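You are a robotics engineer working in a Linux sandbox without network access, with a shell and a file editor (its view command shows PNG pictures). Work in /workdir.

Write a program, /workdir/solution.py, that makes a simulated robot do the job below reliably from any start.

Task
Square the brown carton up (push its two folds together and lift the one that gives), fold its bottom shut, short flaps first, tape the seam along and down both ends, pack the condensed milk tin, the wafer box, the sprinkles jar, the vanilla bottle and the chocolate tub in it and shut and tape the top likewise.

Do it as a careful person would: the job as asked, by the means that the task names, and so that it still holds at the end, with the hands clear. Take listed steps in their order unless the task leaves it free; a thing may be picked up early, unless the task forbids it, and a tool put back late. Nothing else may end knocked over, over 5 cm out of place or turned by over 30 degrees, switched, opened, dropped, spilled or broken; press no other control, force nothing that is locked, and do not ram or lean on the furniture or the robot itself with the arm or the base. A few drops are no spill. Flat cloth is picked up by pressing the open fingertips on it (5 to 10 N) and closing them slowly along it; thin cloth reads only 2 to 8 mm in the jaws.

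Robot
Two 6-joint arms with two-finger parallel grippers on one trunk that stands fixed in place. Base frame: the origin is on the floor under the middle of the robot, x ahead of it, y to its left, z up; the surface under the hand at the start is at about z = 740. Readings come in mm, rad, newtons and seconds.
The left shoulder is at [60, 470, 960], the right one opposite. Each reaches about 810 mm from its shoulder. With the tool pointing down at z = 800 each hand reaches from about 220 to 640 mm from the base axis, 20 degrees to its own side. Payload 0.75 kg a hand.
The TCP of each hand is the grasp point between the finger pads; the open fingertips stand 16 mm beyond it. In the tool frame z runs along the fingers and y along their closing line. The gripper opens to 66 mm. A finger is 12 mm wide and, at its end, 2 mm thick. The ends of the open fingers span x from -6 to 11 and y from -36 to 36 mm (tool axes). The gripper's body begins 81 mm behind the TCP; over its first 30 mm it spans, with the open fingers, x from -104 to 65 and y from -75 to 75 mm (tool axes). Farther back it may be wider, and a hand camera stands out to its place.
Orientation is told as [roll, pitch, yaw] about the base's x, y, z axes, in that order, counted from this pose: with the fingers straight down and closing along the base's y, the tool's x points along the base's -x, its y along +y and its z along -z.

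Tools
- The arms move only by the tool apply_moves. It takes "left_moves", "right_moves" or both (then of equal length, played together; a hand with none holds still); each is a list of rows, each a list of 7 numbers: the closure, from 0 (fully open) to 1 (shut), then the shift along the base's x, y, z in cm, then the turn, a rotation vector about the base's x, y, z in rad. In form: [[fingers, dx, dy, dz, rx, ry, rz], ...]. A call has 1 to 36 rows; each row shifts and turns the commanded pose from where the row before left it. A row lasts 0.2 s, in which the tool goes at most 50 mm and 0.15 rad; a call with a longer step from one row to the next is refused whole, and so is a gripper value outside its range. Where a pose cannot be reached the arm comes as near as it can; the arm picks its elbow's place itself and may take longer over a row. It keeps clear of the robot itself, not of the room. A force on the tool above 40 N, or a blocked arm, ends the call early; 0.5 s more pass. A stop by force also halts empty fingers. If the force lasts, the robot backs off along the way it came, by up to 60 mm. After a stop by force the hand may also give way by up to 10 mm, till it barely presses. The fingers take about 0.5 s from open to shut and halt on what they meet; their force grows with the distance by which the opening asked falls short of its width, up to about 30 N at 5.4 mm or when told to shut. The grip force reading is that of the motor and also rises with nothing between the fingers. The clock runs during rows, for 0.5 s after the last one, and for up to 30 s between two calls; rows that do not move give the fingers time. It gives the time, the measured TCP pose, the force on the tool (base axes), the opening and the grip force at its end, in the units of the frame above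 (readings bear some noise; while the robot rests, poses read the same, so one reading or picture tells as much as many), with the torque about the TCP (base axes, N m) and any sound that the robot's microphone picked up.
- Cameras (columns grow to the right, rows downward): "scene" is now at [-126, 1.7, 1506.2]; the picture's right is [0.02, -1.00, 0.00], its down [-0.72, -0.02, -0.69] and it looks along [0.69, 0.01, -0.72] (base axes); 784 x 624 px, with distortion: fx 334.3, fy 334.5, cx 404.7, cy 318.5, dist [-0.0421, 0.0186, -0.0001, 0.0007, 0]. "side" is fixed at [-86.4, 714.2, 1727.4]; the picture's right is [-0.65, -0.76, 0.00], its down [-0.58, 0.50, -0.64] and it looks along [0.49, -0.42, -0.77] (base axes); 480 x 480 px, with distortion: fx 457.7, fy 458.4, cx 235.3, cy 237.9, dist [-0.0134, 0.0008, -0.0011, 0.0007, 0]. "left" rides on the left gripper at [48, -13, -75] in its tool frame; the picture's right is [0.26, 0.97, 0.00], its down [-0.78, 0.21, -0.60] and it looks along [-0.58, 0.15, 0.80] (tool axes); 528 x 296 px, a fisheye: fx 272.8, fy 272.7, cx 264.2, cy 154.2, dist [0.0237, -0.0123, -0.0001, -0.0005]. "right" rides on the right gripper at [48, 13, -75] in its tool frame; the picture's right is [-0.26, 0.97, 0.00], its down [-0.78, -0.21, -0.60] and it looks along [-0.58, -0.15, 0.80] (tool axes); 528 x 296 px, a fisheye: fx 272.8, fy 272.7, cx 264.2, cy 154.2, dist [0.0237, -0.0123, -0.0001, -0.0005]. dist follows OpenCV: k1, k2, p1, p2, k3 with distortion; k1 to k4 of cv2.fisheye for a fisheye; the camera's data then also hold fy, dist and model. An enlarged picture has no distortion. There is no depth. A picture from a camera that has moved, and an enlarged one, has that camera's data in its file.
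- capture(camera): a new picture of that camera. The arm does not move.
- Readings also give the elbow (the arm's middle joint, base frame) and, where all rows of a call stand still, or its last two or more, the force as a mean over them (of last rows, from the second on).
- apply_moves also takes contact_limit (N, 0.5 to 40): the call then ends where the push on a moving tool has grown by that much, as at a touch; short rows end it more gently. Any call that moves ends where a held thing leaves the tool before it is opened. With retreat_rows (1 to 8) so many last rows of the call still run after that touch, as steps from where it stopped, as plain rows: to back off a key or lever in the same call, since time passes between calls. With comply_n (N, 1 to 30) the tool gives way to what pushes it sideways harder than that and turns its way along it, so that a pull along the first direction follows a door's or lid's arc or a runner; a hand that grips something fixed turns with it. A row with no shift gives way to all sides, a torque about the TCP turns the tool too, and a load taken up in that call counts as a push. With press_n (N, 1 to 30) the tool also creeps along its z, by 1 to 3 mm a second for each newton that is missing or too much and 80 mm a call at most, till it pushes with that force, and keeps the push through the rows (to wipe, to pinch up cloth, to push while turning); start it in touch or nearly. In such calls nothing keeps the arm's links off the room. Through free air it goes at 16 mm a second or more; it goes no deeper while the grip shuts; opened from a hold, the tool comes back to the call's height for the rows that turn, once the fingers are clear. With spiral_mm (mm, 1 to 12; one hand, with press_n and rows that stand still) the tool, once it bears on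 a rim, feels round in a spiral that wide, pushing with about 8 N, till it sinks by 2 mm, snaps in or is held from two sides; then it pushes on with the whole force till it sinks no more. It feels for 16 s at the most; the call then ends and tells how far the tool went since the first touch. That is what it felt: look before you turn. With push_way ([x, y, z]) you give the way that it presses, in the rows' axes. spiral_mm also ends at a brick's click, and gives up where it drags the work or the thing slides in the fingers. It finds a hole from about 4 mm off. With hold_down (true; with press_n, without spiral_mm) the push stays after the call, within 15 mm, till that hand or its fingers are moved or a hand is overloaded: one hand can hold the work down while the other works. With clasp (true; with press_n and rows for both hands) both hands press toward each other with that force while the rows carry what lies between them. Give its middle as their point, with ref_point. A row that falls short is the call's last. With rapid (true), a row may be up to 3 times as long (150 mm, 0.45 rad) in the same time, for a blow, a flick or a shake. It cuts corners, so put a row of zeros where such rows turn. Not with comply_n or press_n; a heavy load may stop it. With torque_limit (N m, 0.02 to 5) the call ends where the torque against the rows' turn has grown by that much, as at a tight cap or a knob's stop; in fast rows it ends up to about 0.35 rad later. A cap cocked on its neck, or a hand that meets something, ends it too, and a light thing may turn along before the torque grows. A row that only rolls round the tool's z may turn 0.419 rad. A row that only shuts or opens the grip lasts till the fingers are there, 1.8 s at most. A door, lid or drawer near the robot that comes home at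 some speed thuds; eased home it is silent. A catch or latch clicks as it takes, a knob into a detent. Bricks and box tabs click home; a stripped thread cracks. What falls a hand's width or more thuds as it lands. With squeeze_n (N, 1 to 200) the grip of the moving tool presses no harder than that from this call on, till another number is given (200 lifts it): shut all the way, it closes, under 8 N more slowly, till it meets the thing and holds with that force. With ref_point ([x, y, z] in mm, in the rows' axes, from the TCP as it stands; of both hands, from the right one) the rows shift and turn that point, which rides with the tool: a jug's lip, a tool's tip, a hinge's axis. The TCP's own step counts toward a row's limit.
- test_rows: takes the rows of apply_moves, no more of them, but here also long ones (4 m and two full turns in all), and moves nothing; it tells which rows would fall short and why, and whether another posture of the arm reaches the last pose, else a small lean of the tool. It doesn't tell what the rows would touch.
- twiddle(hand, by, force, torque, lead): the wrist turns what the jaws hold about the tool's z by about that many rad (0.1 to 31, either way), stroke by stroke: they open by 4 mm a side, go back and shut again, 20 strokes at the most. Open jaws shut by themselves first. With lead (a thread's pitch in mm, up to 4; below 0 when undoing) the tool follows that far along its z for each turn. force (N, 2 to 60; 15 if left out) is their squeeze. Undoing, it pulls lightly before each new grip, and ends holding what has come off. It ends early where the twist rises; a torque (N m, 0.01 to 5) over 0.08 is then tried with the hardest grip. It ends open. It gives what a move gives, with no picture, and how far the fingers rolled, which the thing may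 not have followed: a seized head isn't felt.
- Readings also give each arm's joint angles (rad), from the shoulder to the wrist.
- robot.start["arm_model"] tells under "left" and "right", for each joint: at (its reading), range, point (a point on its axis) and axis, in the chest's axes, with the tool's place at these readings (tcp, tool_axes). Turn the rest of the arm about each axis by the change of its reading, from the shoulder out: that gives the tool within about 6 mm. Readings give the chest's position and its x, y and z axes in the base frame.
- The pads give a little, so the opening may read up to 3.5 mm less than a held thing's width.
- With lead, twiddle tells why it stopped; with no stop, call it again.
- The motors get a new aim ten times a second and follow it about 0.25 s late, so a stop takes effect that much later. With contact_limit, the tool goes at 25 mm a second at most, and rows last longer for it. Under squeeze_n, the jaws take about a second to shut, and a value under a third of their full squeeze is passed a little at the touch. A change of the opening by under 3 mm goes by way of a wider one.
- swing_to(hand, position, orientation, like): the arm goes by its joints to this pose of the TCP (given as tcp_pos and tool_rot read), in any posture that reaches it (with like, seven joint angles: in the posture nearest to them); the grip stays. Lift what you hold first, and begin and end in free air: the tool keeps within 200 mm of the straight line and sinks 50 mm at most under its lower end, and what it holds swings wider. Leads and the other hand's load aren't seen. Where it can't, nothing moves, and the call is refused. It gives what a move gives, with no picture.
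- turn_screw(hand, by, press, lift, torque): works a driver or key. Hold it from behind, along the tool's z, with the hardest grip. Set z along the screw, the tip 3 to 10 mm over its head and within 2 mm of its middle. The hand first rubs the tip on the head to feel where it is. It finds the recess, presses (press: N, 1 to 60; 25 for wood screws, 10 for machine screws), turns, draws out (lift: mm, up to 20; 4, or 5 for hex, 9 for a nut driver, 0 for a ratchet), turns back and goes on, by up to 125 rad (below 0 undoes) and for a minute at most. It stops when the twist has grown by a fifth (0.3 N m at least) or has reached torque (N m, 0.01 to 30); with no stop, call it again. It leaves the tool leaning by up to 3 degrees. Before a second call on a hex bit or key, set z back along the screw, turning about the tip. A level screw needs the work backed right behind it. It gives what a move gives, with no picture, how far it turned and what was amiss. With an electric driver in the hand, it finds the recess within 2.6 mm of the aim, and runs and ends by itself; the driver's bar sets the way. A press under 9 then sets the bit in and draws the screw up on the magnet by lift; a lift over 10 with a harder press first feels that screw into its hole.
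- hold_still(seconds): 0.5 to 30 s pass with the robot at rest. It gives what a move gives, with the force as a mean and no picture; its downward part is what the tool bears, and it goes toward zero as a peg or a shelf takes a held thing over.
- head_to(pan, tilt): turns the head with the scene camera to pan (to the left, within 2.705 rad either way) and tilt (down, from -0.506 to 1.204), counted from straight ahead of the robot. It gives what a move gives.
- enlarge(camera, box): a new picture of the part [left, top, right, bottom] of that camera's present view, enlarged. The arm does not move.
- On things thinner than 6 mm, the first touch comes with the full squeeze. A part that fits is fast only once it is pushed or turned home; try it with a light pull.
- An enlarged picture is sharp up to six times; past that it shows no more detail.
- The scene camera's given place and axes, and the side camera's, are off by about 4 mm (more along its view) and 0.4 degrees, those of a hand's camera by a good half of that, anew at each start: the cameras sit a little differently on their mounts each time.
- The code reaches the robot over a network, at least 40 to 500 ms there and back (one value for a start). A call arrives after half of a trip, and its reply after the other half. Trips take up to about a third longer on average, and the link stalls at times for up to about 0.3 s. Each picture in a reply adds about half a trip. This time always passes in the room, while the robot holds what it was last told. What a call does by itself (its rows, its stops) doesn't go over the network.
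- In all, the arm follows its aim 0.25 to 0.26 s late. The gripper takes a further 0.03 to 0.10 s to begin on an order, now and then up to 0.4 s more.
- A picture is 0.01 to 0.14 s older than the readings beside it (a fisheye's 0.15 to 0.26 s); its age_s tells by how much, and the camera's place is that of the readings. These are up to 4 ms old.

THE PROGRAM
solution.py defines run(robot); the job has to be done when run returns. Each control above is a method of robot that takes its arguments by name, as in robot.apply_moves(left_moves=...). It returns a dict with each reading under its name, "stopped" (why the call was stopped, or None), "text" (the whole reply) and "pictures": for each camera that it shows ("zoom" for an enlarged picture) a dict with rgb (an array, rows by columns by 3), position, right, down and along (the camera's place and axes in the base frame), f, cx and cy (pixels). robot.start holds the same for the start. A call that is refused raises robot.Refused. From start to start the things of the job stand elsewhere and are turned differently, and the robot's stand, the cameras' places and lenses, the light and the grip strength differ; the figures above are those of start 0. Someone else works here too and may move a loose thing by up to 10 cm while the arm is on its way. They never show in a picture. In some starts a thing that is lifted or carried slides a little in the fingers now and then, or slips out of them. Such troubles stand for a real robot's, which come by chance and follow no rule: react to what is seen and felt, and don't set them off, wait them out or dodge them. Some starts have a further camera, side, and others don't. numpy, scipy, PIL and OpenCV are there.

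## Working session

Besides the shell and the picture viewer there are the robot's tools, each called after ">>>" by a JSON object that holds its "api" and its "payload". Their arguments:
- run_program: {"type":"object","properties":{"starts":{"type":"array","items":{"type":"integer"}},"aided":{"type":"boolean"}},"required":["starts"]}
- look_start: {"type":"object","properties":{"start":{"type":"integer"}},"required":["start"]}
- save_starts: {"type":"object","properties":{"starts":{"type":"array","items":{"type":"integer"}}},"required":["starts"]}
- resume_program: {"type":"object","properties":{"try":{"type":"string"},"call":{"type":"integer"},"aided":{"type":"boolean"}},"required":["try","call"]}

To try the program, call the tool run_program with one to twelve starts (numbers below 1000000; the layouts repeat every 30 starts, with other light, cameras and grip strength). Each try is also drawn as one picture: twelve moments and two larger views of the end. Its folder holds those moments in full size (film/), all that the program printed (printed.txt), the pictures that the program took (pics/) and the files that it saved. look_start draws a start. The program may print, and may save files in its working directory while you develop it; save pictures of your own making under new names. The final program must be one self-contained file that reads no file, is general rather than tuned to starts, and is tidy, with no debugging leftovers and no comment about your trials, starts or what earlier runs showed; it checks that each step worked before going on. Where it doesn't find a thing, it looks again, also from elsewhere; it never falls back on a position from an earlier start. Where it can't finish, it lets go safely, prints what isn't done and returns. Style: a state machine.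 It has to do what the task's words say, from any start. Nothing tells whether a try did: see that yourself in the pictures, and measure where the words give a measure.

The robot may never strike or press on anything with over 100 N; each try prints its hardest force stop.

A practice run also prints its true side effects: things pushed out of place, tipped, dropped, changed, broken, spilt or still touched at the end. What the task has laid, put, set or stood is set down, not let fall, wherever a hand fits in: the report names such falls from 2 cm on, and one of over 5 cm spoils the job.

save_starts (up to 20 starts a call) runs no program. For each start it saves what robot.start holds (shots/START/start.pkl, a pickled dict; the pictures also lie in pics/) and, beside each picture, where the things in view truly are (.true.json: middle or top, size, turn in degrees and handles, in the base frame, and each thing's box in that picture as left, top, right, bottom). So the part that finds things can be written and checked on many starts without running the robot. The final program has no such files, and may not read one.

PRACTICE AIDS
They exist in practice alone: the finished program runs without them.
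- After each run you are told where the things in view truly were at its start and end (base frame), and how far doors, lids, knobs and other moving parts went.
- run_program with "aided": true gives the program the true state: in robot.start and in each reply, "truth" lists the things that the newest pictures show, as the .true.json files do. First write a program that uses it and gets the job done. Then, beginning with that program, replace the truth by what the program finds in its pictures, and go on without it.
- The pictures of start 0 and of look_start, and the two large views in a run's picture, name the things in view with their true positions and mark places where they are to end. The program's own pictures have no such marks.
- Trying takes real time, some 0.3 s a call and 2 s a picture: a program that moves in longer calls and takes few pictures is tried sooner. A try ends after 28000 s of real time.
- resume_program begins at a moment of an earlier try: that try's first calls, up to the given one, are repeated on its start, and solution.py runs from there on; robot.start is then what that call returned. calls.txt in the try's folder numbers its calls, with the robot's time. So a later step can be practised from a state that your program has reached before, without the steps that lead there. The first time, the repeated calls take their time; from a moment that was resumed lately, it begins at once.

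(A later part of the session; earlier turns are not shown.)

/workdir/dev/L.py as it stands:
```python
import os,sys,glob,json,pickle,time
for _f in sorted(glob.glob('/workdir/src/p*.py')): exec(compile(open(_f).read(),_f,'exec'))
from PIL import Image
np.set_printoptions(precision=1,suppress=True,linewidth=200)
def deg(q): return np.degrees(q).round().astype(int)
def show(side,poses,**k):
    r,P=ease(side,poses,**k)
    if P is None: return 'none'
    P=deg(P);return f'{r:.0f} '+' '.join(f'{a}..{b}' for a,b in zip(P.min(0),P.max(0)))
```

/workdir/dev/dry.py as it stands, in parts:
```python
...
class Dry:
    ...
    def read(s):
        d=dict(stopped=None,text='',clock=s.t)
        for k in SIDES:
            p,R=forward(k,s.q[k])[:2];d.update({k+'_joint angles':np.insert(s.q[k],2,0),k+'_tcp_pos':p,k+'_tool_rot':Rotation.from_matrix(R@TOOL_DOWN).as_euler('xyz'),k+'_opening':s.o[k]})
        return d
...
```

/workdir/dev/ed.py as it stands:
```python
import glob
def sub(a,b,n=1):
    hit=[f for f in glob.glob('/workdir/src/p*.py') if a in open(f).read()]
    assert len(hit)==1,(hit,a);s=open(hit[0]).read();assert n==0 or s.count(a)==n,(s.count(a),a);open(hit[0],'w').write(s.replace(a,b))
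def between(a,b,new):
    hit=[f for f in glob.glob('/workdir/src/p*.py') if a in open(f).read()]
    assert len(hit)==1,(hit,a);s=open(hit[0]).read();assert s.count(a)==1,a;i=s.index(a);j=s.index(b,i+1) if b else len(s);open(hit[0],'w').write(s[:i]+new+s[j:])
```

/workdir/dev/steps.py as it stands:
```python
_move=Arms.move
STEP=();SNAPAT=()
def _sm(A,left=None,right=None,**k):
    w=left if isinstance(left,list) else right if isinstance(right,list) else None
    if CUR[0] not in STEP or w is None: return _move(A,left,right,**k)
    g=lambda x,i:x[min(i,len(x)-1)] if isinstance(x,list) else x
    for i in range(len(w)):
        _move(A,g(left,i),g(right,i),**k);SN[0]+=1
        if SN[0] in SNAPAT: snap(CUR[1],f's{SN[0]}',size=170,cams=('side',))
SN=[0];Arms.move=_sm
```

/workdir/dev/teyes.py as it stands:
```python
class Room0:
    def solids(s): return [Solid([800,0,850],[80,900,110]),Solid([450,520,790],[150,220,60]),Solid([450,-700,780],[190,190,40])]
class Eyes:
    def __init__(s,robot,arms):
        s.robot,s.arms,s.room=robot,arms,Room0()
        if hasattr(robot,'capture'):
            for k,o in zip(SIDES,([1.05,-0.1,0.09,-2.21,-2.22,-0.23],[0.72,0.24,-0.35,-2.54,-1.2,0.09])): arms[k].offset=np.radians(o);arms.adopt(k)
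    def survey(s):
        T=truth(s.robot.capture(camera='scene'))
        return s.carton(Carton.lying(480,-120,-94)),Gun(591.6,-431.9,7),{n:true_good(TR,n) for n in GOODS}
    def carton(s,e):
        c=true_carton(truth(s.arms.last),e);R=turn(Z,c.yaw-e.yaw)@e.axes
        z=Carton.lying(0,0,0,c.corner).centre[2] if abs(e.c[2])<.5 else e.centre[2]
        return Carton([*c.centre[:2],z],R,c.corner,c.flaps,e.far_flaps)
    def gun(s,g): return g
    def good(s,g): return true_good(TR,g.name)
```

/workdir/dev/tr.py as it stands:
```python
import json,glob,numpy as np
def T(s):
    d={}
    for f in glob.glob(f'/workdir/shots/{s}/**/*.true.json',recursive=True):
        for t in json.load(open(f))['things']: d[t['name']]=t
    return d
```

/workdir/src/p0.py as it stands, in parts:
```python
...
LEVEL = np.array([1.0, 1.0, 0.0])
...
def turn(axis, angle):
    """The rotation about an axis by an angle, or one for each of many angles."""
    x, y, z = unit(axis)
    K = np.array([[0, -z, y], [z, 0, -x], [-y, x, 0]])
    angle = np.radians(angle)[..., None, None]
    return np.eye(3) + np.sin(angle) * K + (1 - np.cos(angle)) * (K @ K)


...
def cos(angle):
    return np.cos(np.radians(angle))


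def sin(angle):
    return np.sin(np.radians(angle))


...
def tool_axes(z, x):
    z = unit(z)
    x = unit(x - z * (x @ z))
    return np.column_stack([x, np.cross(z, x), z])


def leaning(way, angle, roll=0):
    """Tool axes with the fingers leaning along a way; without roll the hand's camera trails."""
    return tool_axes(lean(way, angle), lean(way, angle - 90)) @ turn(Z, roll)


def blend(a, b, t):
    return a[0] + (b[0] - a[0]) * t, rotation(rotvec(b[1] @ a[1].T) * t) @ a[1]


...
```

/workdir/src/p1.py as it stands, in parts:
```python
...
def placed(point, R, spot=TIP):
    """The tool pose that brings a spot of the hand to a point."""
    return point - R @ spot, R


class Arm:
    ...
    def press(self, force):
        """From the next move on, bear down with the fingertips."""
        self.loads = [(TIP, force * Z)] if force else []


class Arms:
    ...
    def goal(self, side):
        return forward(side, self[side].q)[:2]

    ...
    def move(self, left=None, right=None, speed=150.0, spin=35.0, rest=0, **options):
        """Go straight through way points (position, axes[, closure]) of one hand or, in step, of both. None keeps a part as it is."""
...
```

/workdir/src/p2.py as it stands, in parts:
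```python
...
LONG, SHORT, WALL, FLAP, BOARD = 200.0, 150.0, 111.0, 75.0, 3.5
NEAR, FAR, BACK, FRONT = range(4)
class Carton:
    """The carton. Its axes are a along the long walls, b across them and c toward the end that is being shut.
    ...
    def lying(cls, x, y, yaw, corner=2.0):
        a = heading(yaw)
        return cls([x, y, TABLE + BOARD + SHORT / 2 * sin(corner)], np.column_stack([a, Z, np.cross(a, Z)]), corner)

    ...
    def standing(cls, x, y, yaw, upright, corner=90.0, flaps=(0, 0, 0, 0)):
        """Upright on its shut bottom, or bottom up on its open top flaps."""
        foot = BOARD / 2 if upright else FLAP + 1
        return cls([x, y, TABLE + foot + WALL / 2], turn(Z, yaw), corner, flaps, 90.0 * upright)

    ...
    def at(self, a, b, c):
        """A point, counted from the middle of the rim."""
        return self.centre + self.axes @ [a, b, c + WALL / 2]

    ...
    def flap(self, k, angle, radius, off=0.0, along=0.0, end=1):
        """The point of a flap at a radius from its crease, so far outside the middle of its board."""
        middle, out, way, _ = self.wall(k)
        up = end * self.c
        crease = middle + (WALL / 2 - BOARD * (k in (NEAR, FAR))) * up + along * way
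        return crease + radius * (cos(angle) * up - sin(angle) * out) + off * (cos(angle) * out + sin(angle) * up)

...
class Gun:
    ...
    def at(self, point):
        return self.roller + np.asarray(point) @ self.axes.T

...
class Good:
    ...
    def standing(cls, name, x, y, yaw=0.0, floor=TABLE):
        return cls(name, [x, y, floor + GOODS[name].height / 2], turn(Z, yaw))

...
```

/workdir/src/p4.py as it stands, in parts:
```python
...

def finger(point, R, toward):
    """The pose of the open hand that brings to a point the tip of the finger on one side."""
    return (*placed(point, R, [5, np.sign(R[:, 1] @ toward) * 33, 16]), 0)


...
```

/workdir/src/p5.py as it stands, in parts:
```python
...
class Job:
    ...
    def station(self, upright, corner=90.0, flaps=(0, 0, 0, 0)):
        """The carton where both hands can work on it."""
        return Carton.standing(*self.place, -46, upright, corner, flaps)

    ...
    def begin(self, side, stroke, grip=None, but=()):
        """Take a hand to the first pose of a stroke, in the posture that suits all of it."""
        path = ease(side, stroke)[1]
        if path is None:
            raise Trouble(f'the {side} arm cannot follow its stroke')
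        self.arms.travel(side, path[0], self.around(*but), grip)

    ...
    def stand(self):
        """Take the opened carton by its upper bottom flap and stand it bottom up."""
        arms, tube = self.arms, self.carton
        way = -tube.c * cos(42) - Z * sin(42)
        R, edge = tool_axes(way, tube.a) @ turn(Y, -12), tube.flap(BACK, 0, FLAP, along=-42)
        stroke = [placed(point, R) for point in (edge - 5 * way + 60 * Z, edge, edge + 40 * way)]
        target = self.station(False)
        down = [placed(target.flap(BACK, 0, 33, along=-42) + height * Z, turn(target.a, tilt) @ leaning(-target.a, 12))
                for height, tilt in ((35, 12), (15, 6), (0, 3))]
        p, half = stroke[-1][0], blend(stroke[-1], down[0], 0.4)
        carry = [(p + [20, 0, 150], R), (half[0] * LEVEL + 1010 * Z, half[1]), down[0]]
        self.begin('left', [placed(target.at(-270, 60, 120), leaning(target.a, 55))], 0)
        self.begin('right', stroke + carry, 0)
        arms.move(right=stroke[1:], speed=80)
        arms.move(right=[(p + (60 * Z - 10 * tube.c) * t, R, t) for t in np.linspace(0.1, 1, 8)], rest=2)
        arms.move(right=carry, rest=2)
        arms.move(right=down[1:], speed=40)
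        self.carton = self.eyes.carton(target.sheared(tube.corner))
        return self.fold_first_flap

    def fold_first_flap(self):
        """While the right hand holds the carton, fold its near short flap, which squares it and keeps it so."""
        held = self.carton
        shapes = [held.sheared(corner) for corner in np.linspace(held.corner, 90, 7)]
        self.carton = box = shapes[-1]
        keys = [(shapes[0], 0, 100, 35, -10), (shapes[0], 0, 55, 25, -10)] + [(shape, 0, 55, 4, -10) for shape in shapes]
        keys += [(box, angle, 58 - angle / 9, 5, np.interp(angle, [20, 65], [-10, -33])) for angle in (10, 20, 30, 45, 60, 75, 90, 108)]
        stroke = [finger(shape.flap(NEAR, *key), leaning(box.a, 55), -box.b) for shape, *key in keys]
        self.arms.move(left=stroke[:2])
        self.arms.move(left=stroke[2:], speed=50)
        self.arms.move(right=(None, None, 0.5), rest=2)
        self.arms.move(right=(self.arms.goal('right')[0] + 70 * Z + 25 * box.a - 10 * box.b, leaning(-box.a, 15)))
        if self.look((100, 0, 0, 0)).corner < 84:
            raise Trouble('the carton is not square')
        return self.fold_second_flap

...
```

>>> {"api": "run_program", "payload": {"starts": [0], "aided": true}}

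```text
start 0: the program ran to its end; ended at 71 s after 30 calls; force stops 1, the hardest at 40 N; side effects: kit box left bottom is still touched; kit box back bottom is still touched; picture: runs/054_start0/film.png
truly, at the start (base frame, mm): brown carton middle [493.0, -44.0, 742.0], turned -94.0 degrees; condensed milk tin middle [359.0, 205.0, 773.0], turned -3.0 degrees; brown carton inside top [444.0, -40.0, 818.0], turned -94.0 degrees; wafer box middle [442.0, 154.0, 780.0], turned 74.0 degrees; sprinkles jar middle [618.0, 144.0, 777.0], turned -4.0 degrees; vanilla bottle middle [548.0, 143.0, 781.0], turned 172.0 degrees; chocolate tub middle [643.0, 233.0, 767.0], turned 63.0 degrees; brown carton left bottom flap middle [405.0, -12.0, 748.0], turned to 0.0 degrees (shut 90.0, open 0.0); brown carton front bottom flap middle [399.0, -37.0, 742.0], turned to 0.0 degrees (shut 90.0, open 0.0); brown carton back bottom flap middle [388.0, -186.0, 751.0], turned to 0.0 degrees (shut 90.0, open 0.0); brown carton left wall middle [495.0, -19.0, 748.0], turned to 2.0 degrees (shut 90.0, open 0.0); brown carton back wall middle [481.0, -193.0, 751.0], turned to 178.0 degrees (shut 90.0, open 0.0); brown carton left top flap middle [585.0, -26.0, 748.0], turned to 0.0 degrees (shut 90.0, open 0.0); brown carton front top flap middle [587.0, -51.0, 742.0], turned to 0.0 degrees (shut 90.0, open 0.0); brown carton back top flap middle [575.0, -201.0, 751.0], turned to 0.0 degrees (shut 90.0, open 0.0); yellow pudding basin middle [465.0, 510.0, 776.0], turned -90.0 degrees
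truly, at the end (base frame, mm): brown carton middle [353.0, -113.0, 869.0], turned -17.0 degrees; condensed milk tin middle [359.0, 205.0, 773.0], turned -3.0 degrees; brown carton inside top [376.0, -64.0, 943.0], turned -17.0 degrees; wafer box middle [442.0, 154.0, 780.0], turned 74.0 degrees; sprinkles jar middle [618.0, 144.0, 777.0], turned -4.0 degrees; vanilla bottle middle [548.0, 143.0, 781.0], turned 172.0 degrees; chocolate tub middle [643.0, 233.0, 767.0], turned 63.0 degrees; brown carton left bottom flap middle [334.0, -124.0, 959.0], turned to 21.5 degrees (shut 90.0, open 0.0); brown carton back bottom flap middle [507.0, -129.0, 962.0], turned to -15.0 degrees (shut 90.0, open 0.0); brown carton front bottom flap middle [349.0, -159.0, 948.0], turned to -20.2 degrees (shut 90.0, open 0.0); brown carton right bottom flap middle [524.0, -172.0, 941.0], turned to -0.3 degrees (shut 90.0, open 0.0); brown carton left wall middle [333.0, -77.0, 883.0], turned to 20.6 degrees (shut 90.0, open 0.0); brown carton back wall middle [504.0, -102.0, 873.0], turned to 159.4 degrees (shut 90.0, open 0.0); brown carton right wall middle [524.0, -137.0, 858.0], turned to 20.6 degrees (shut 90.0, open 0.0); brown carton left top flap middle [333.0, -39.0, 802.0], turned to -6.4 degrees (shut 90.0, open 0.0); brown carton front top flap middle [354.0, -72.0, 785.0], turned to 8.5 degrees (shut 90.0, open 0.0)
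truly, parts that move: brown carton left bottom flap turns from 90 (shut) to 0 (open) degrees: 0 at the start, 0 to 21.7 on the way, 21.5 at the end; brown carton front bottom flap turns from 90 (shut) to 0 (open) degrees: 0 at the start, -20.5 to 0.4 on the way, -20.2 at the end; brown carton back bottom flap turns from 90 (shut) to 0 (open) degrees: 0 at the start, -15.3 to 1.1 on the way, -15 at the end; brown carton left wall turns from 90 (shut) to 0 (open) degrees: 2 at the start, 2 to 94.4 on the way, 20.6 at the end; brown carton back wall turns from 90 (shut) to 0 (open) degrees: 178 at the start, 85.6 to 178 on the way, 159.4 at the end; brown carton left top flap turns from 90 (shut) to 0 (open) degrees: 0 at the start, -6.5 to 0 on the way, -6.4 at the end; brown carton front top flap turns from 90 (shut) to 0 (open) degrees: 0 at the start, 0 to 8.7 on the way, 8.5 at the end; brown carton back top flap turns from 90 (shut) to 0 (open) degrees: 0 at the start, -0.2 to 0 on the way, -0.2 at the end
```

```bash
cd /workdir && dev/last 4 390
```

```text
/workdir/runs/054_start0
0 survey t8 cpu0 C[485 -119 746] y-96.1 th2 f[0 0 0 0]
1 slide t22 cpu0 C[445 -127 746] y-91.3 th2 f[0 0 0 0]
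2 slide t22 cpu0 C[445 -127 746] y-91.3 th2 f[0 0 0 0]
 r:e[-1 -1 0] o0 C[445 -127 746] y-91.3 th2 f[0 0 0 0]
 l:e[1 0 0] o0 C[445 -127 746] y-91.3 th2 f[0 0 0 0]
 l:e[3 3 1] o0 r:e[1 0 0] o0 C[445 -126 746] y-91.5 th2 f[0 0 0 0]
 z 3.961909329947389 10.215528550433646
 l:e[10 13 0] o0 r:e[9 -16 -3] o0 C[452 -125 759] y-92.5 th12 f[0 0 0 0]
 D 352.70470407584804
 l:e[7 5 1] o0 r:e[3 -5 0] o0 C[448 -107 793] y-92.9 th40 f[0 0 0 0]
 D 334.11173987029986
 l:e[6 4 1] o0 r:e[8 -9 2] o0 C[449 -105 822] y-92.6 th94 f[12 0 0 0]
 l:e[2 1 1] o0 r:e[4 -4 2] o0 C[452 -109 793] y-94.0 th42 f[2 0 0 0]
 l:e[-1 -1 -2] o0 r:e[1 1 0] o0 C[451 -120 787] y-93.1 th35 f[1 0 0 0]
3 square t44 cpu1 C[451 -120 787] y-93.1 th35 f[1 0 0 0]
 l:e[-1 -1 -1] o66 C[450 -119 786] y-93.1 th35 f[1 0 0 0]
 r:e[-1 -1 -2] o66 C[450 -120 787] y-93.1 th35 f[1 0 0 0]
 r:e[1 1 0] o66 C[452 -120 784] y-93.2 th33 f[1 0 0 0]
 r:e[3 1 2] o4 C[452 -117 801] y-95.0 th10 f[0 0 -13 0] t21
 r:e[1 1 0] o2 C[414 -64 877] y-47.0 th25 f[0 0 -5 0] t74
 r:e[8 -4 23] o2 C[416 -63 872] y-47.7 th11 f[0 0 1 0] t86
4 stand t62 cpu0 C[416 -63 872] y-47.7 th11 f[0 0 1 0] t6
 l:e[0 0 -2] o66 C[416 -63 872] y-47.7 th10 f[0 0 1 0] t6
 l:e[0 0 0] o66 C[428 -107 871] y-16.4 th20 f[22 0 -15 -20] t24
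fold_first_flap try: _play(A,frames,*a,**k)
 ~~~~~^^^^^^^^^^^^^^^^^
 File "solution.py", line 339, in play
 raise Trouble(why)
<run_path>.Trouble: stopped in row 26 (left hand): the force on the tool passed its limit at 40 N (the readings are from after the stop) (hand on the other arm); the commanded pose is now the measured one
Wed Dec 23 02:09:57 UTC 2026
```

View /workdir/v/a.jpg

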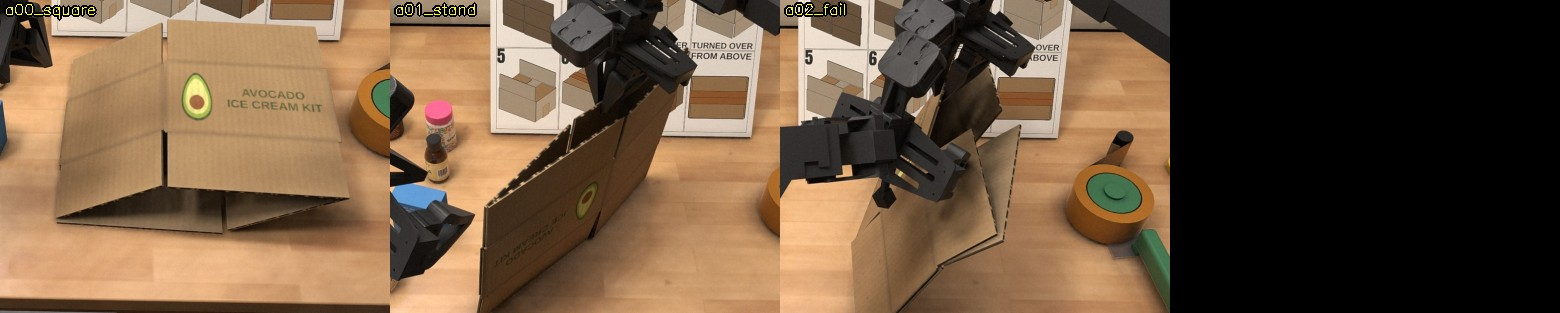

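```bash
cd /workdir && cat dev/e16.py | cut -c1-200 && cat > /tmp/a.py <<'E'
exec(open('/workdir/dev/L.py').read())
for x,y in((445,-120),(440,-175),(455,-60)):
  tube=Carton.lying(x,y,-93,35);target=Carton.standing(405,y-35,-46,False)
  for pitch in(8,15,22,30):
    for sw in(12,25):
      for sg in(1,-1):
        way=-tube.c*cos(pitch)-Z*sin(pitch)
        R,edge=tool_axes(way,tube.a)@turn(Y,-sw)@turn(Z,90-90*sg),tube.flap(BACK,0,FLAP,along=-42)
        stroke=[placed(p,R) for p in(edge-15*way+60*Z,edge-15*way,edge+40*way)]
        down=[placed(target.flap(BACK,0,33,along=-42)+h*Z,turn(target.a,t)@leaning(-target.a,sw)@turn(Z,90-90*sg)) for h,t in((35,12),(15,6),(0,3))]
        p,half=stroke[-1][0],blend(stroke[-1],down[0],.4)
        carry=[(p+[20,0,100],R),(half[0]*LEVEL+1010*Z,half[1]),down[0]]
        print(x,y,pitch,sw,sg,show('right',stroke),'|',show('right',stroke+carry))
E
python3 /tmp/a.py
```

```text
def exp(A):
    A.move(right=(None,None));F,W=backframe(A);U,V,N=W.T
    b=rad(30);e=V*np.cos(b)-Z*np.sin(b);R=tool_axes(e,U);edge=F-137*U-75*V+1.75*Z
    G=lambda d,*g:tip(edge+d*e,R,*g)
    go(A,'right',[tip(edge-30*e+60*Z,R),G(-30),G(45)])
    A.move(right=[G(-30,0),G(45,0)],speed=80);st(A,'in',['right']);p=A.goal('right')[0]
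    A.move(right=[(p+45*t*Z,R,t) for t in np.linspace(.1,1,8)],rest=2);st(A,'pinch',['right'])
    B=Box(405,-160,-45,926);a,b=B.a,B.b
    R1=tool_axes(-Z,a);S=lambda z,al=0,*g:tip(B.flap(b,al,30,-1.75)-37*a+z*Z,turn(a,rad(al))@R1,*g)
    m=blend((p,R),S(40),.4)
    A.move(right=[(p+[20,0,140],R),(np.r_[m[0][:2],1010],m[1]),S(40)],rest=2);st(A,'hang',['right']);F,W=backframe(A);print(F-B.P(100,75,40),W.T@np.column_stack([a,-Z,b])*57)
    snap(A,'hang',B.C-50*Z,250)
    A.move(right=[S(15),S(0)],speed=40);st(A,'stand',['right']);mark(A,'stand')
    RL=tool_axes(lean(a,55),-a)
    Lp=lambda al,off=0,r=50:tip(B.flap(-a,al,r,off)+10*b,RL,0)
    go(A,'left',[Lp(0,120,90),Lp(0,30),Lp(45),Lp(90)])
    A.move(left=[Lp(0,110),Lp(0,3)],speed=60);st(A,'touch',[])
    for al in(15,30,45,60,75,90):
        A.move(left=Lp(al,3),speed=40);st(A,f'al{al}',[])
    st(A,'');snap(A,'one',B.C,200);mark(A,'one')
    A.move(left=[Lp(105,3,45),Lp(115,3,45)],speed=40);st(A,'over',['left'])
    A.move(left=[Lp(90,3),Lp(45,20),Lp(0,40)],speed=60);st(A,'free',[])
445 -120 8 12 1 -28 75..85 27..41 125..129 -112..-100 77..79 69..78 | -28 43..85 1..41 58..129 -112..12 32..81 -93..78
445 -120 8 12 -1 -28 74..85 27..41 126..131 -112..-101 77..79 -110..-100 | none
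445 -120 8 25 1 -29 70..82 24..40 133..139 49..62 -80..-75 -101..-92 | none
445 -120 8 25 -1 -29 69..81 24..40 134..141 -133..-119 75..80 -100..-91 | none
445 -120 15 12 1 -24 74..84 22..37 126..130 -110..-97 69..71 64..77 | -24 43..84 1..37 58..130 -110..12 33..81 -93..77
445 -120 15 12 -1 -23 74..84 22..37 127..132 -111..-97 69..71 -115..-102 | none
445 -120 15 25 1 -22 69..80 19..36 134..140 49..64 -71..-66 -104..-91 | none
445 -120 15 25 -1 -19 68..79 18..36 135..141 47..63 -72..-66 78..90 | none
445 -120 22 12 1 -26 73..82 17..33 126..130 -108..-92 61..64 59..74 | -26 43..82 2..33 58..130 -108..12 35..81 -93..74
445 -120 22 12 -1 -25 73..82 17..33 128..131 -109..-93 61..64 -120..-104 | none
445 -120 22 25 1 -24 68..79 13..32 135..139 -131..-113 57..62 73..89 | none
445 -120 22 25 -1 -21 67..78 13..32 136..141 -133..-114 57..63 -106..-90 | none
445 -120 30 12 1 -22 71..80 13..29 127..129 -104..-86 52..55 51..70 | -22 43..80 2..30 58..129 -104..12 34..81 -93..70
445 -120 30 12 -1 -21 71..79 12..29 128..131 -106..-87 52..55 -128..-108 | none
445 -120 30 25 1 -21 66..76 8..28 135..139 -131..-108 46..52 68..89 | none
445 -120 30 25 -1 -22 65..75 8..28 136..140 -133..-110 46..52 -111..-89 | none
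440 -175 8 12 1 -28 73..85 23..39 136..141 -115..-101 79..81 76..87 | -28 38..85 -7..39 72..141 -116..14 27..81 -100..87
440 -175 8 12 -1 -28 72..85 23..39 137..143 -116..-102 79..81 -103..-91 | none
440 -175 8 25 1 -29 66..81 21..40 143..150 -136..-120 78..85 86..97 | none
440 -175 8 25 -1 -30 65..79 21..40 144..152 -138..-122 79..86 -93..-82 | none
440 -175 15 12 1 -29 72..84 17..35 137..142 65..81 -73..-71 -109..-95 | -29 38..84 -7..35 72..142 -115..14 28..77 -100..85
440 -175 15 12 -1 -28 71..83 16..35 139..143 -116..-100 71..73 -108..-93 | none
440 -175 15 25 1 -27 66..79 14..35 145..151 -137..-119 69..76 83..96 | none
440 -175 15 25 -1 -24 64..78 14..35 146..152 -139..-121 69..77 -96..-83 | none
440 -175 22 12 1 -31 71..82 11..30 138..141 -114..-96 63..65 65..83 | -31 38..82 -7..30 72..141 -114..14 30..77 -100..83
440 -175 22 12 -1 -30 70..81 10..30 139..143 -116..-97 63..65 -114..-96 | none
440 -175 22 25 1 -29 64..77 8..30 146..151 -138..-118 58..67 79..97 | none
440 -175 22 25 -1 -26 63..76 7..30 147..152 -140..-119 58..68 -100..-82 | none
440 -175 30 12 1 -23 69..79 5..25 138..141 -113..-90 53..55 57..79 | -23 38..79 -6..25 72..141 -113..14 30..77 -100..79
440 -175 30 12 -1 -24 68..78 5..25 140..143 -114..-91 53..55 -122..-99 | none
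440 -175 30 25 1 -21 62..74 1..25 146..150 -140..-114 47..56 73..97 | none
440 -175 30 25 -1 -23 60..72 1..25 147..151 -142..-116 46..57 -105..-82 | none
455 -60 8 12 1 -27 76..84 33..45 111..116 -108..-99 74..77 60..69 | -27 47..84 11..45 34..116 -108..11 36..90 -87..69
455 -60 8 12 -1 -27 75..84 32..45 113..117 -109..-99 74..77 -119..-110 | none
455 -60 8 25 1 -25 72..81 29..43 121..126 -127..-116 71..75 71..80 | none
455 -60 8 25 -1 -26 71..81 29..42 122..128 -128..-117 71..75 -108..-99 | none
455 -60 15 12 1 -14 75..83 29..42 112..116 -105..-94 66..70 56..67 | -14 47..83 11..43 34..116 -105..11 37..90 -87..67
455 -60 15 12 -1 -13 75..83 28..41 114..118 -106..-95 66..70 -122..-112 | none
455 -60 15 25 1 -12 71..80 24..39 121..126 -126..-112 63..67 69..80 | none
455 -60 15 25 -1 -9 70..80 24..39 123..128 -127..-114 63..67 -110..-98 | none
455 -60 22 12 1 -16 74..82 25..38 113..116 -102..-89 59..63 52..64 | -16 47..82 12..43 34..116 -102..11 38..90 -87..64
455 -60 22 12 -1 -15 74..82 24..38 114..118 -103..-90 59..62 -127..-115 | none
455 -60 22 25 1 -14 70..79 20..36 122..126 -124..-108 55..58 66..80 | -14 42..79 8..43 37..126 -124..25 20..89 -93..80
455 -60 22 25 -1 -11 69..78 20..36 123..128 -126..-110 55..59 -113..-98 | none
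455 -60 30 12 1 -16 73..80 21..35 113..115 -96..-82 51..55 44..59 | -16 47..80 12..43 34..115 -96..11 39..90 -87..59
455 -60 30 12 -1 -15 72..80 20..34 114..117 -98..-82 51..55 -135..-119 | none
455 -60 30 25 1 -14 69..77 16..32 122..126 -122..-102 45..49 60..80 | -14 42..77 8..43 37..126 -122..25 20..89 -92..80
455 -60 30 25 -1 -12 68..76 16..32 123..127 -124..-104 45..49 -118..-99 | none
```

```bash
cd /workdir
cat > /tmp/e.py <<'E'
exec(open('/workdir/dev/ed.py').read())
between("        way = -tube.c * cos(42)","        self.carton = self.eyes.carton(target.sheared",'''        target = self.station(False)
        pinch, carry, down = standing_strokes(tube, target)
        self.begin('left', [placed(target.at(-270, 60, 120), leaning(target.a, 55))], 0)
        self.begin('right', pinch + carry, 0)
        arms.move(right=pinch[1:], speed=80)
        arms.move(right=(pinch[-1][0] + 10 * Z, None, 1), rest=2)
        arms.move(right=carry, rest=2)
        arms.move(right=down, speed=40)
''')
sub("def finger(point, R, toward):",'''def standing_strokes(tube, target):
    """For the right hand the ways to pinch an opened carton's upper flap, carry it upright and set it down."""
    def onto(depth, pitch, height):
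        R = tool_axes(-tube.c * cos(pitch) - Z * sin(pitch), tube.a) @ turn(Y, -12)
        return placed(tube.flap(BACK, 0, FLAP - depth, height, 10), R)

    pinch = [onto(-4, 42, 60), onto(0, 42, 0), onto(25, 34, -6), onto(45, 20, 0)]
    down = [placed(target.flap(BACK, 0, FLAP - 45, along=10) + height * Z, turn(target.a, tilt) @ leaning(-target.a, 12))
            for height, tilt in ((35, 10), (15, 5), (0, 2))]
    (p, R), half = pinch[-1], blend(pinch[-1], down[0], 0.4)
    return pinch, [(p + [20, 0, 130], turn(tube.a, 10) @ R), (half[0] * LEVEL + 1010 * Z, half[1]), down[0]], down[1:]


def finger(point, R, toward):''')
E
python3 /tmp/e.py; python3 dev/dry.py 2>&1 | head -9;  dev/mk "teyes.py@steps.py@SNAP=('stand','fold_first_flap','fold_second_flap','fold_long_flaps')@STOP=('take_gun',)@VERB=('stand','fold_first_flap','fold_second_flap','fold_long_flaps')@STEP=('stand','fold_first_flap')" 54 4
```

```text
survey t2 cpu0.0
slide t15 cpu0.1
slide t15 cpu0.0
   z 3.0 9.999999999999886
   D 342.7117582011452
   D 325.0117208957317
square t38 cpu0.1 goods-1@107:8/10
stand t54 cpu0.1 jump-24@None trunk-2@138:4/8
Traceback (most recent call last):
054_start0 m04_stand_44.0.pkl ['19', '44.0', 's']
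```

```bash
cd /workdir && python3 dev/dry.py 2>&1 | tail -5; cat > /tmp/a.py <<'E'
exec(open('/workdir/dev/L.py').read())
for x,y in((445,-120),(440,-175),(455,-60)):
  tube=Carton.lying(x,y,-93,35);target=Carton.standing(405,y-35,-46,False)
  pinch,carry,down=standing_strokes(tube,target)
  print([show('right',[p]).split()[0] for p in pinch+carry+down],show('right',pinch+carry+down))
E
python3 /tmp/a.py
```

```text
    self.arms.move(right=(self.arms.goal('right')[0] + 70 * Z + 25 * box.a - 10 * box.b, leaning(-box.a, 15)))
    ~~~~~~~~~~~~~~^^^^^^^^^^^^^^^^^^^^^^^^^^^^^^^^^^^^^^^^^^^^^^^^^^^^^^^^^^^^^^^^^^^^^^^^^^^^^^^^^^^^^^^^^^^^
  File "/workdir/src/p1.py", line 231, in move
    raise Trouble(f'the {s} hand cannot reach {np.round(legs[s][1][0])}')
Trouble: the right hand cannot reach [ 477. -139. 1043.]
['54', '-2', '10', '14', '72', '40', '64', '55', '50'] -2 37..71 -4..41 46..139 -115..13 30..93 -98..81
['53', '-5', '5', '11', '53', '33', '77', '70', '67'] -5 32..67 -12..32 61..150 -122..14 26..88 -105..89
['56', '5', '20', '20', '94', '48', '19', 'none', 'none'] none
```

View /workdir/v/layouts.jpg

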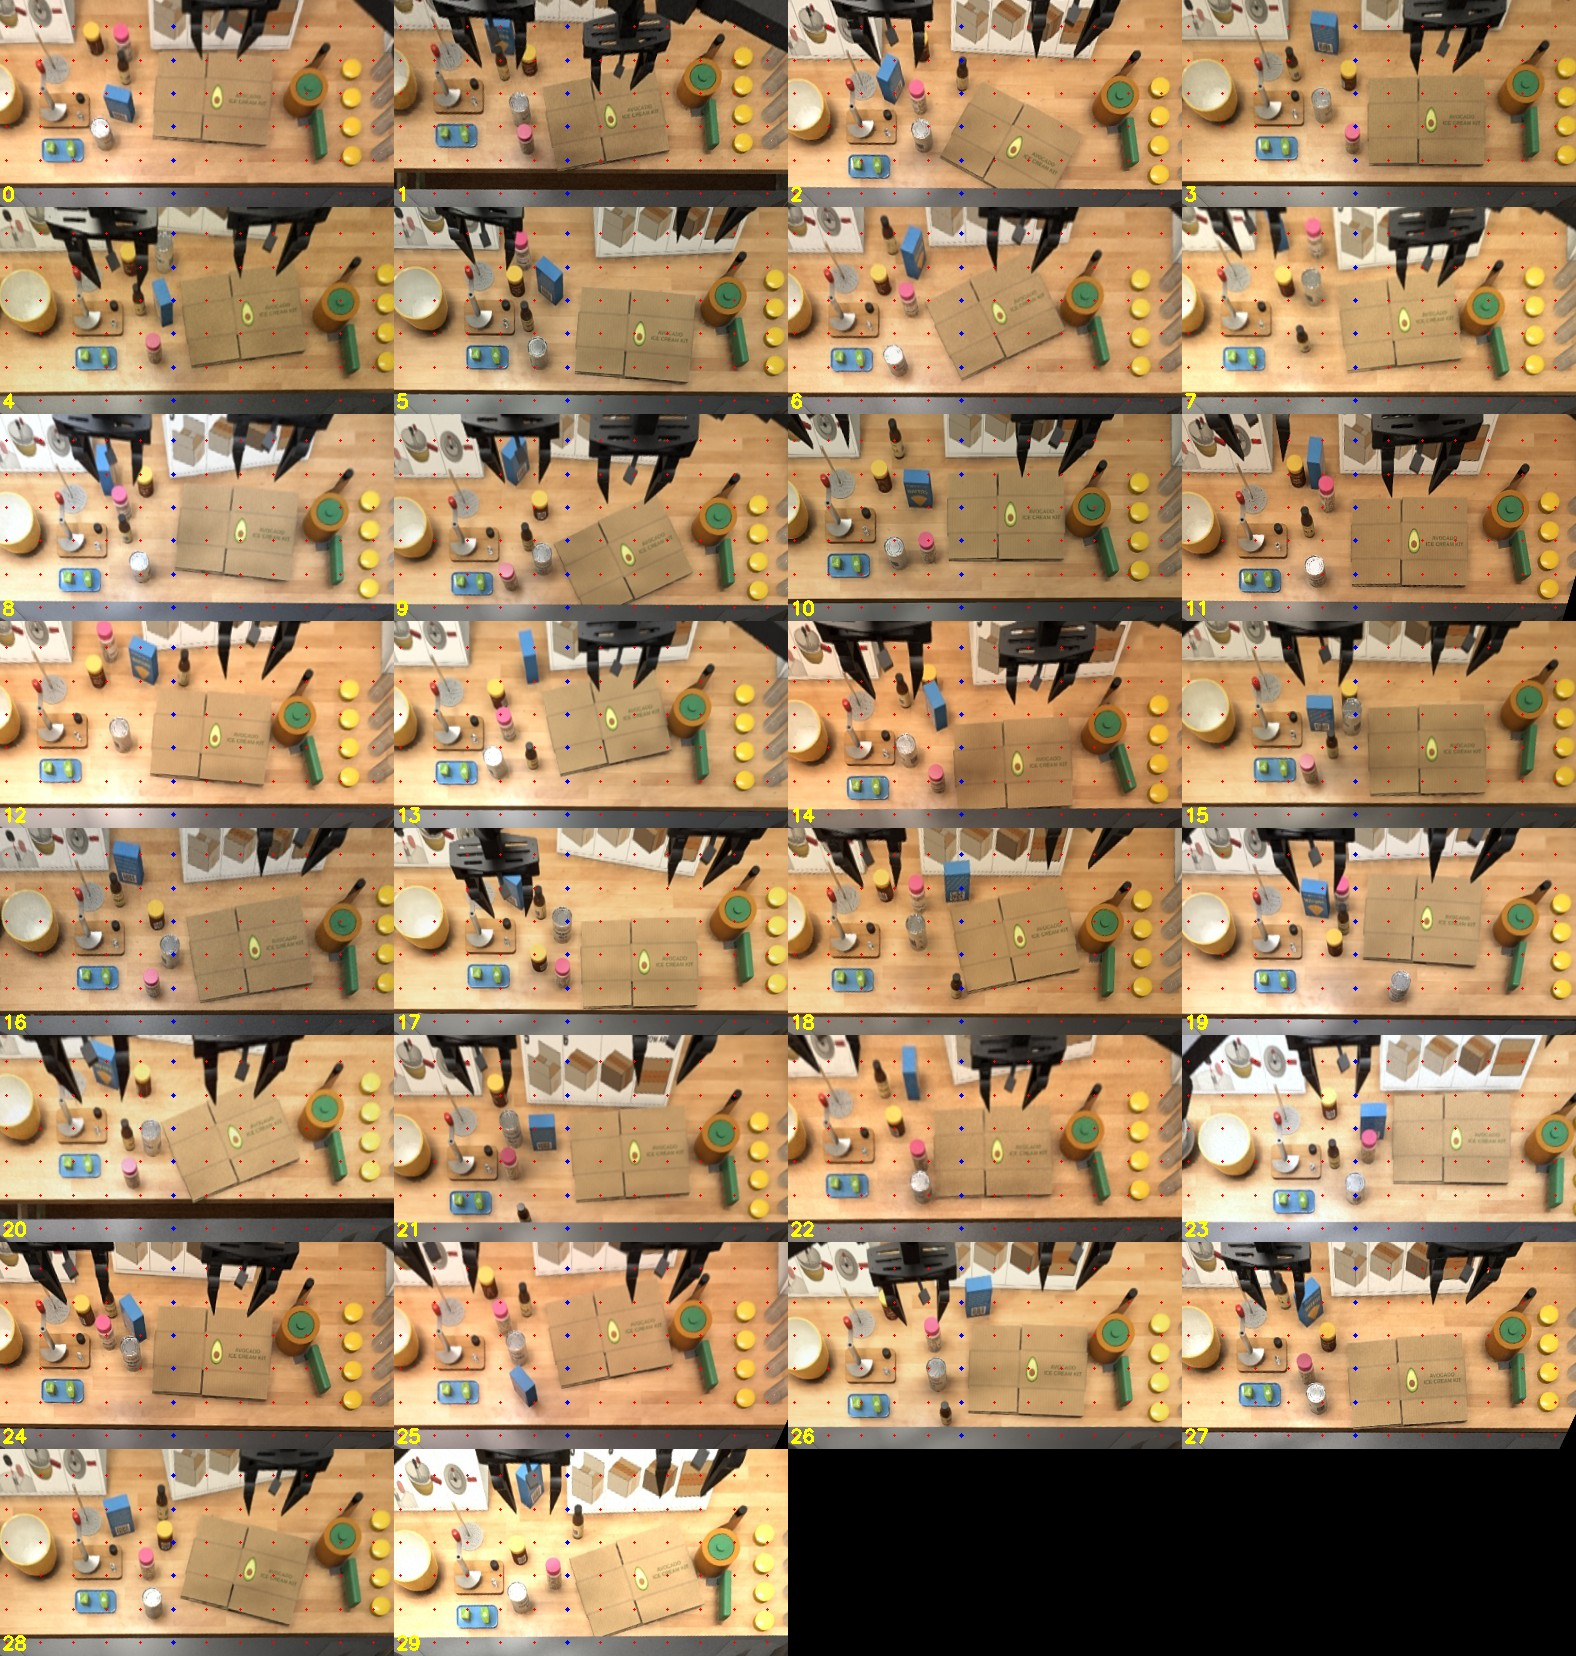

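```bash
cd /workdir && cat > /tmp/e.py <<'E'
exec(open('/workdir/dev/ed.py').read())
sub("FLAP - depth, height, 10), R)","FLAP - depth, height, -5), R)")
sub("FLAP - 45, along=10)","FLAP - 45, along=-5)")
sub("[onto(-4, 42, 60), onto(0, 42, 0), onto(25, 34, -6), onto(45, 20, 0)]","[onto(-4, 48, 60), onto(3, 48, 0), onto(27, 36, -6), onto(45, 20, 0)]")
sub("self.arms.goal('right')[0] + 70 * Z + 25 * box.a - 10 * box.b, leaning(-box.a, 15)","self.arms.goal('right')[0] + 70 * Z + 10 * box.a - 10 * box.b, turn(box.a, 14) @ leaning(-box.a, 10)")
between("        keys = [(shapes[0], 0, 100, 35, -10)","        self.arms.move(left=stroke[:2])",'''        keys = [(shapes[0], 0, 100, 35), (shapes[0], 0, 55, 25)] + [(shape, 0, 55, 4) for shape in shapes]
        keys += [(box, angle, 56 - angle / 10, 5) for angle in (10, 20, 30, 45, 60, 75, 90, 108)]
        stroke = [finger(shape.flap(NEAR, *key, -23), leaning(box.a, 55), -box.b) for shape, *key in keys]
''')
E
python3 /tmp/e.py; python3 dev/dry.py 2>&1 | sed -n 7,12p;  dev/mk "teyes.py@steps.py@SNAP=('stand','fold_first_flap','fold_second_flap','fold_long_flaps')@STOP=('take_gun',)@VERB=('stand','fold_first_flap','fold_second_flap','fold_long_flaps')@STEP=('stand','fold_first_flap')" 54 4
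```

```text
square t38 cpu0.1 goods-1@107:8/10
stand t54 cpu0.1 jump-23@None trunk7@138:4/9
fold_first_flap t65 cpu0.0
fold_second_flap t73 cpu0.0
fold_long_flaps t94 cpu0.0 hands1@178:1/6
take_gun t106 cpu0.0 lim7@223:7/8
054_start0 m04_stand_44.0.pkl ['19', '44.0', 's']
```

>>> {"api": "resume_program", "payload": {"try": "054_start0", "call": 19, "aided": true}}

```text
start 0: the program ran to its end; ended at 118 s after 45 calls; force stops 0; side effects: none; picture: runs/055_start0/film.png
truly, at the start (base frame, mm): brown carton middle [493.0, -44.0, 742.0], turned -94.0 degrees; condensed milk tin middle [359.0, 205.0, 773.0], turned -3.0 degrees; brown carton inside top [444.0, -40.0, 818.0], turned -94.0 degrees; wafer box middle [442.0, 154.0, 780.0], turned 74.0 degrees; sprinkles jar middle [618.0, 144.0, 777.0], turned -4.0 degrees; vanilla bottle middle [548.0, 143.0, 781.0], turned 172.0 degrees; chocolate tub middle [643.0, 233.0, 767.0], turned 63.0 degrees; brown carton left bottom flap middle [405.0, -12.0, 748.0], turned to 0.0 degrees (shut 90.0, open 0.0); brown carton front bottom flap middle [399.0, -37.0, 742.0], turned to 0.0 degrees (shut 90.0, open 0.0); brown carton back bottom flap middle [388.0, -186.0, 751.0], turned to 0.0 degrees (shut 90.0, open 0.0); brown carton left wall middle [495.0, -19.0, 748.0], turned to 2.0 degrees (shut 90.0, open 0.0); brown carton back wall middle [481.0, -193.0, 751.0], turned to 178.0 degrees (shut 90.0, open 0.0); brown carton left top flap middle [585.0, -26.0, 748.0], turned to 0.0 degrees (shut 90.0, open 0.0); brown carton front top flap middle [587.0, -51.0, 742.0], turned to 0.0 degrees (shut 90.0, open 0.0); brown carton back top flap middle [575.0, -201.0, 751.0], turned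 to 0.0 degrees (shut 90.0, open 0.0); yellow pudding basin middle [465.0, 510.0, 776.0], turned -90.0 degrees
truly, at the end (base frame, mm): brown carton middle [327.0, -187.0, 871.0], turned -45.0 degrees; condensed milk tin middle [359.0, 205.0, 773.0], turned -3.0 degrees; brown carton inside top [382.0, -133.0, 921.0], turned -45.0 degrees; wafer box middle [442.0, 154.0, 780.0], turned 74.0 degrees; sprinkles jar middle [618.0, 144.0, 777.0], turned -4.0 degrees; vanilla bottle middle [548.0, 143.0, 781.0], turned 172.0 degrees; chocolate tub middle [643.0, 233.0, 767.0], turned 63.0 degrees; brown carton front bottom flap middle [347.0, -168.0, 954.0], turned to 46.2 degrees (shut 90.0, open 0.0); brown carton back bottom flap middle [419.0, -105.0, 950.0], turned to 52.4 degrees (shut 90.0, open 0.0); brown carton left bottom flap middle [338.0, -91.0, 924.0], turned to 88.6 degrees (shut 90.0, open 0.0); brown carton back wall middle [441.0, -84.0, 871.0], turned to 92.6 degrees (shut 90.0, open 0.0); brown carton right bottom flap middle [430.0, -180.0, 924.0], turned to 88.8 degrees (shut 90.0, open 0.0); brown carton left wall middle [312.0, -63.0, 871.0], turned to 87.4 degrees (shut 90.0, open 0.0); brown carton right wall middle [456.0, -208.0, 871.0], turned to 87.4 degrees (shut 90.0, open 0.0); brown carton back top flap middle [441.0, -84.0, 778.0], turned to 0.4 degrees (shut 90.0, open 0.0); brown carton front top flap middle [328.0, -187.0, 778.0], turned to 1.4 degrees (shut 90.0, open 0.0)
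truly, parts that move: brown carton left bottom flap turns from 90 (shut) to 0 (open) degrees: 0 at the start, 0 to 102.3 on the way, 88.6 at the end; brown carton front bottom flap turns from 90 (shut) to 0 (open) degrees: 0 at the start, -1.6 to 90.3 on the way, 46.2 at the end; brown carton back bottom flap turns from 90 (shut) to 0 (open) degrees: 0 at the start, -11.5 to 90.3 on the way, 52.4 at the end; brown carton left wall turns from 90 (shut) to 0 (open) degrees: 2 at the start, 2 to 94.4 on the way, 87.4 at the end; brown carton back wall turns from 90 (shut) to 0 (open) degrees: 178 at the start, 85.6 to 178 on the way, 92.6 at the end; brown carton left top flap turns from 90 (shut) to 0 (open) degrees: 0 at the start, -1.5 to 0 on the way, -1.4 at the end; brown carton front top flap turns from 90 (shut) to 0 (open) degrees: 0 at the start, 0 to 4 on the way, 1.4 at the end; brown carton back top flap turns from 90 (shut) to 0 (open) degrees: 0 at the start, -1.5 to 6.3 on the way, 0.4 at the end
```

```bash
cd /workdir && dev/last 4 390
```

```text
/workdir/runs/055_start0
 l:e[0 -2 -1] o66 C[450 -119 787] y-93.0 th35 f[1 0 0 0]
 r:e[-2 0 -1] o66 C[451 -120 787] y-93.1 th35 f[1 0 0 0]
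 r:e[-1 0 -2] o66 C[451 -120 787] y-93.1 th35 f[1 0 0 0]
 r:e[-1 -1 -1] o66 C[451 -120 787] y-93.1 th35 f[1 0 0 0]
 r:e[-1 3 1] o66 C[451 -120 787] y-93.1 th35 f[1 0 0 0]
 r:e[-1 1 1] o3 C[451 -118 789] y-94.0 th29 f[1 0 -12 0] t5
 r:e[2 0 -1] o2 C[465 -137 886] y-94.2 th50 f[1 0 1 0] t12
 r:e[2 1 0] o2 C[423 -104 886] y-75.7 th49 f[1 0 -2 0] t42
 r:e[2 1 0] o2 C[399 -89 886] y-46.2 th41 f[1 0 -2 0] t79
 r:e[2 0 3] o2 C[390 -91 875] y-47.2 th38 f[1 0 0 0] t86
 r:e[2 0 10] o2 C[386 -91 871] y-47.1 th35 f[1 0 3 0] t92
0 stand t66 cpu1 C[386 -91 871] y-47.1 th35 f[1 0 3 0]
 l:e[-2 -1 1] o66 C[386 -91 871] y-46.9 th35 f[1 -1 3 0]
 l:e[0 -2 2] o66 C[386 -91 871] y-46.9 th35 f[1 -1 3 0]
 l:e[1 0 0] o66 C[386 -91 871] y-47.0 th35 f[2 -1 3 0]
 l:e[2 1 0] o66 C[385 -100 871] y-47.1 th42 f[4 -1 3 -1]
 l:e[2 1 0] o66 C[384 -111 871] y-46.9 th50 f[5 -1 3 -2]
 l:e[2 2 -1] o66 C[385 -121 871] y-46.9 th57 f[7 -1 3 -2]
 l:e[1 2 0] o66 C[387 -131 871] y-46.5 th65 f[9 -1 3 -2]
 l:e[0 1 0] o66 C[392 -141 871] y-46.4 th73 f[10 -1 3 -2]
 l:e[0 1 0] o66 C[398 -151 871] y-46.5 th82 f[11 -1 3 -2]
 l:e[0 2 -1] o66 C[401 -155 871] y-46.5 th86 f[11 -1 3 -2]
 l:e[1 1 1] o66 C[404 -159 871] y-46.3 th90 f[14 -1 3 -2]
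 l:e[0 2 3] o66 C[404 -159 871] y-46.3 th90 f[22 -1 3 -2]
 l:e[0 1 5] o66 C[404 -159 871] y-46.3 th90 f[35 -1 3 -2]
 l:e[1 0 9] o66 C[404 -159 871] y-46.3 th90 f[48 -1 3 -2]
 l:e[3 -1 11] o66 C[404 -159 871] y-46.1 th90 f[62 -1 3 -2]
 l:e[2 -3 11] o66 C[403 -157 871] y-46.3 th88 f[78 -1 3 -2]
 l:e[3 -2 11] o66 C[402 -157 871] y-46.2 th87 f[96 -1 3 -2]
 r:e[2 0 2] o33 C[402 -157 871] y-46.2 th87 f[98 -1 1 -2]
 r:e[1 -1 -1] o33 C[402 -157 871] y-46.2 th87 f[99 -1 1 -2]
1 fold_first_flap t89 cpu1 C[402 -157 871] y-46.2 th87 f[99 -1 1 -2]
 r:e[0 -1 3] o66 C[402 -157 871] y-46.3 th87 f[101 -1 1 -2]
 r:e[6 -2 5] o66 C[385 -135 871] y-48.9 th87 f[102 100 0 1]
2 fold_second_flap t97 cpu0 C[385 -135 871] y-48.9 th87 f[102 100 0 1]
 l:e[0 1 -2] o66 C[382 -135 871] y-46.9 th87 f[92 103 0 3]
 l:e[1 0 -1] o66 C[382 -135 871] y-46.9 th87 f[91 103 0 3]
 l:e[6 1 10] o66 C[377 -140 871] y-45.4 th87 f[90 105 78 8]
 l:e[1 0 1] o66 C[377 -141 871] y-45.4 th87 f[90 105 90 8]
 r:e[1 1 0] o66 C[377 -140 871] y-45.3 th87 f[90 90 90 1]
 r:e[-1 -1 -1] o66 C[377 -140 871] y-45.4 th87 f[90 90 90 1]
 r:e[1 1 7] o66 C[385 -133 871] y-45.1 th87 f[90 90 90 90]
 l:e[1 -1 3] o66 r:e[1 1 -3] o66 C[384 -136 871] y-45.2 th87 f[89 89 52 46]
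3 fold_long_flaps t118 cpu1 C[384 -136 871] y-45.2 th87 f[89 89 52 46]
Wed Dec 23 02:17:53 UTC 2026
```

View /workdir/v/a.jpg

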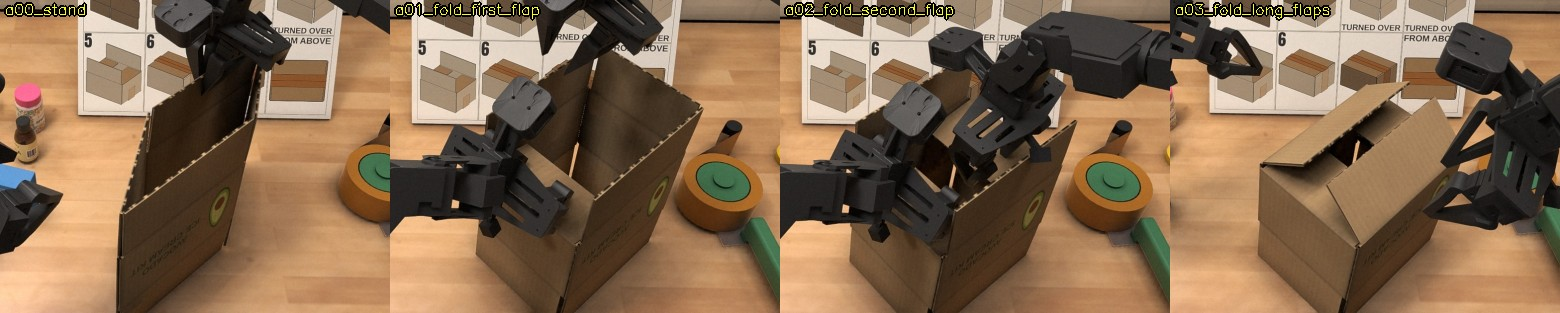

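```bash
cd /workdir && cat > /tmp/e.py <<'E'
exec(open('/workdir/dev/ed.py').read())
sub("""        self.arms.move(right=(None, None, 0.5), rest=2)
""","""        self.arms['left'].press(12)
        self.arms.move(left=(None, None), right=(None, None, 0.5), rest=2)
""")
E
python3 /tmp/e.py; dev/mk "teyes.py@steps.py@SNAP=('tape','flip','spread','pack')@STOP=('raise_flaps',)@VERB=('fold_second_flap','tape','flip')" 55 1
```

```text
055_start0 m01_fold_first_flap_65.8.pkl ['30', '65.8', 's']
```

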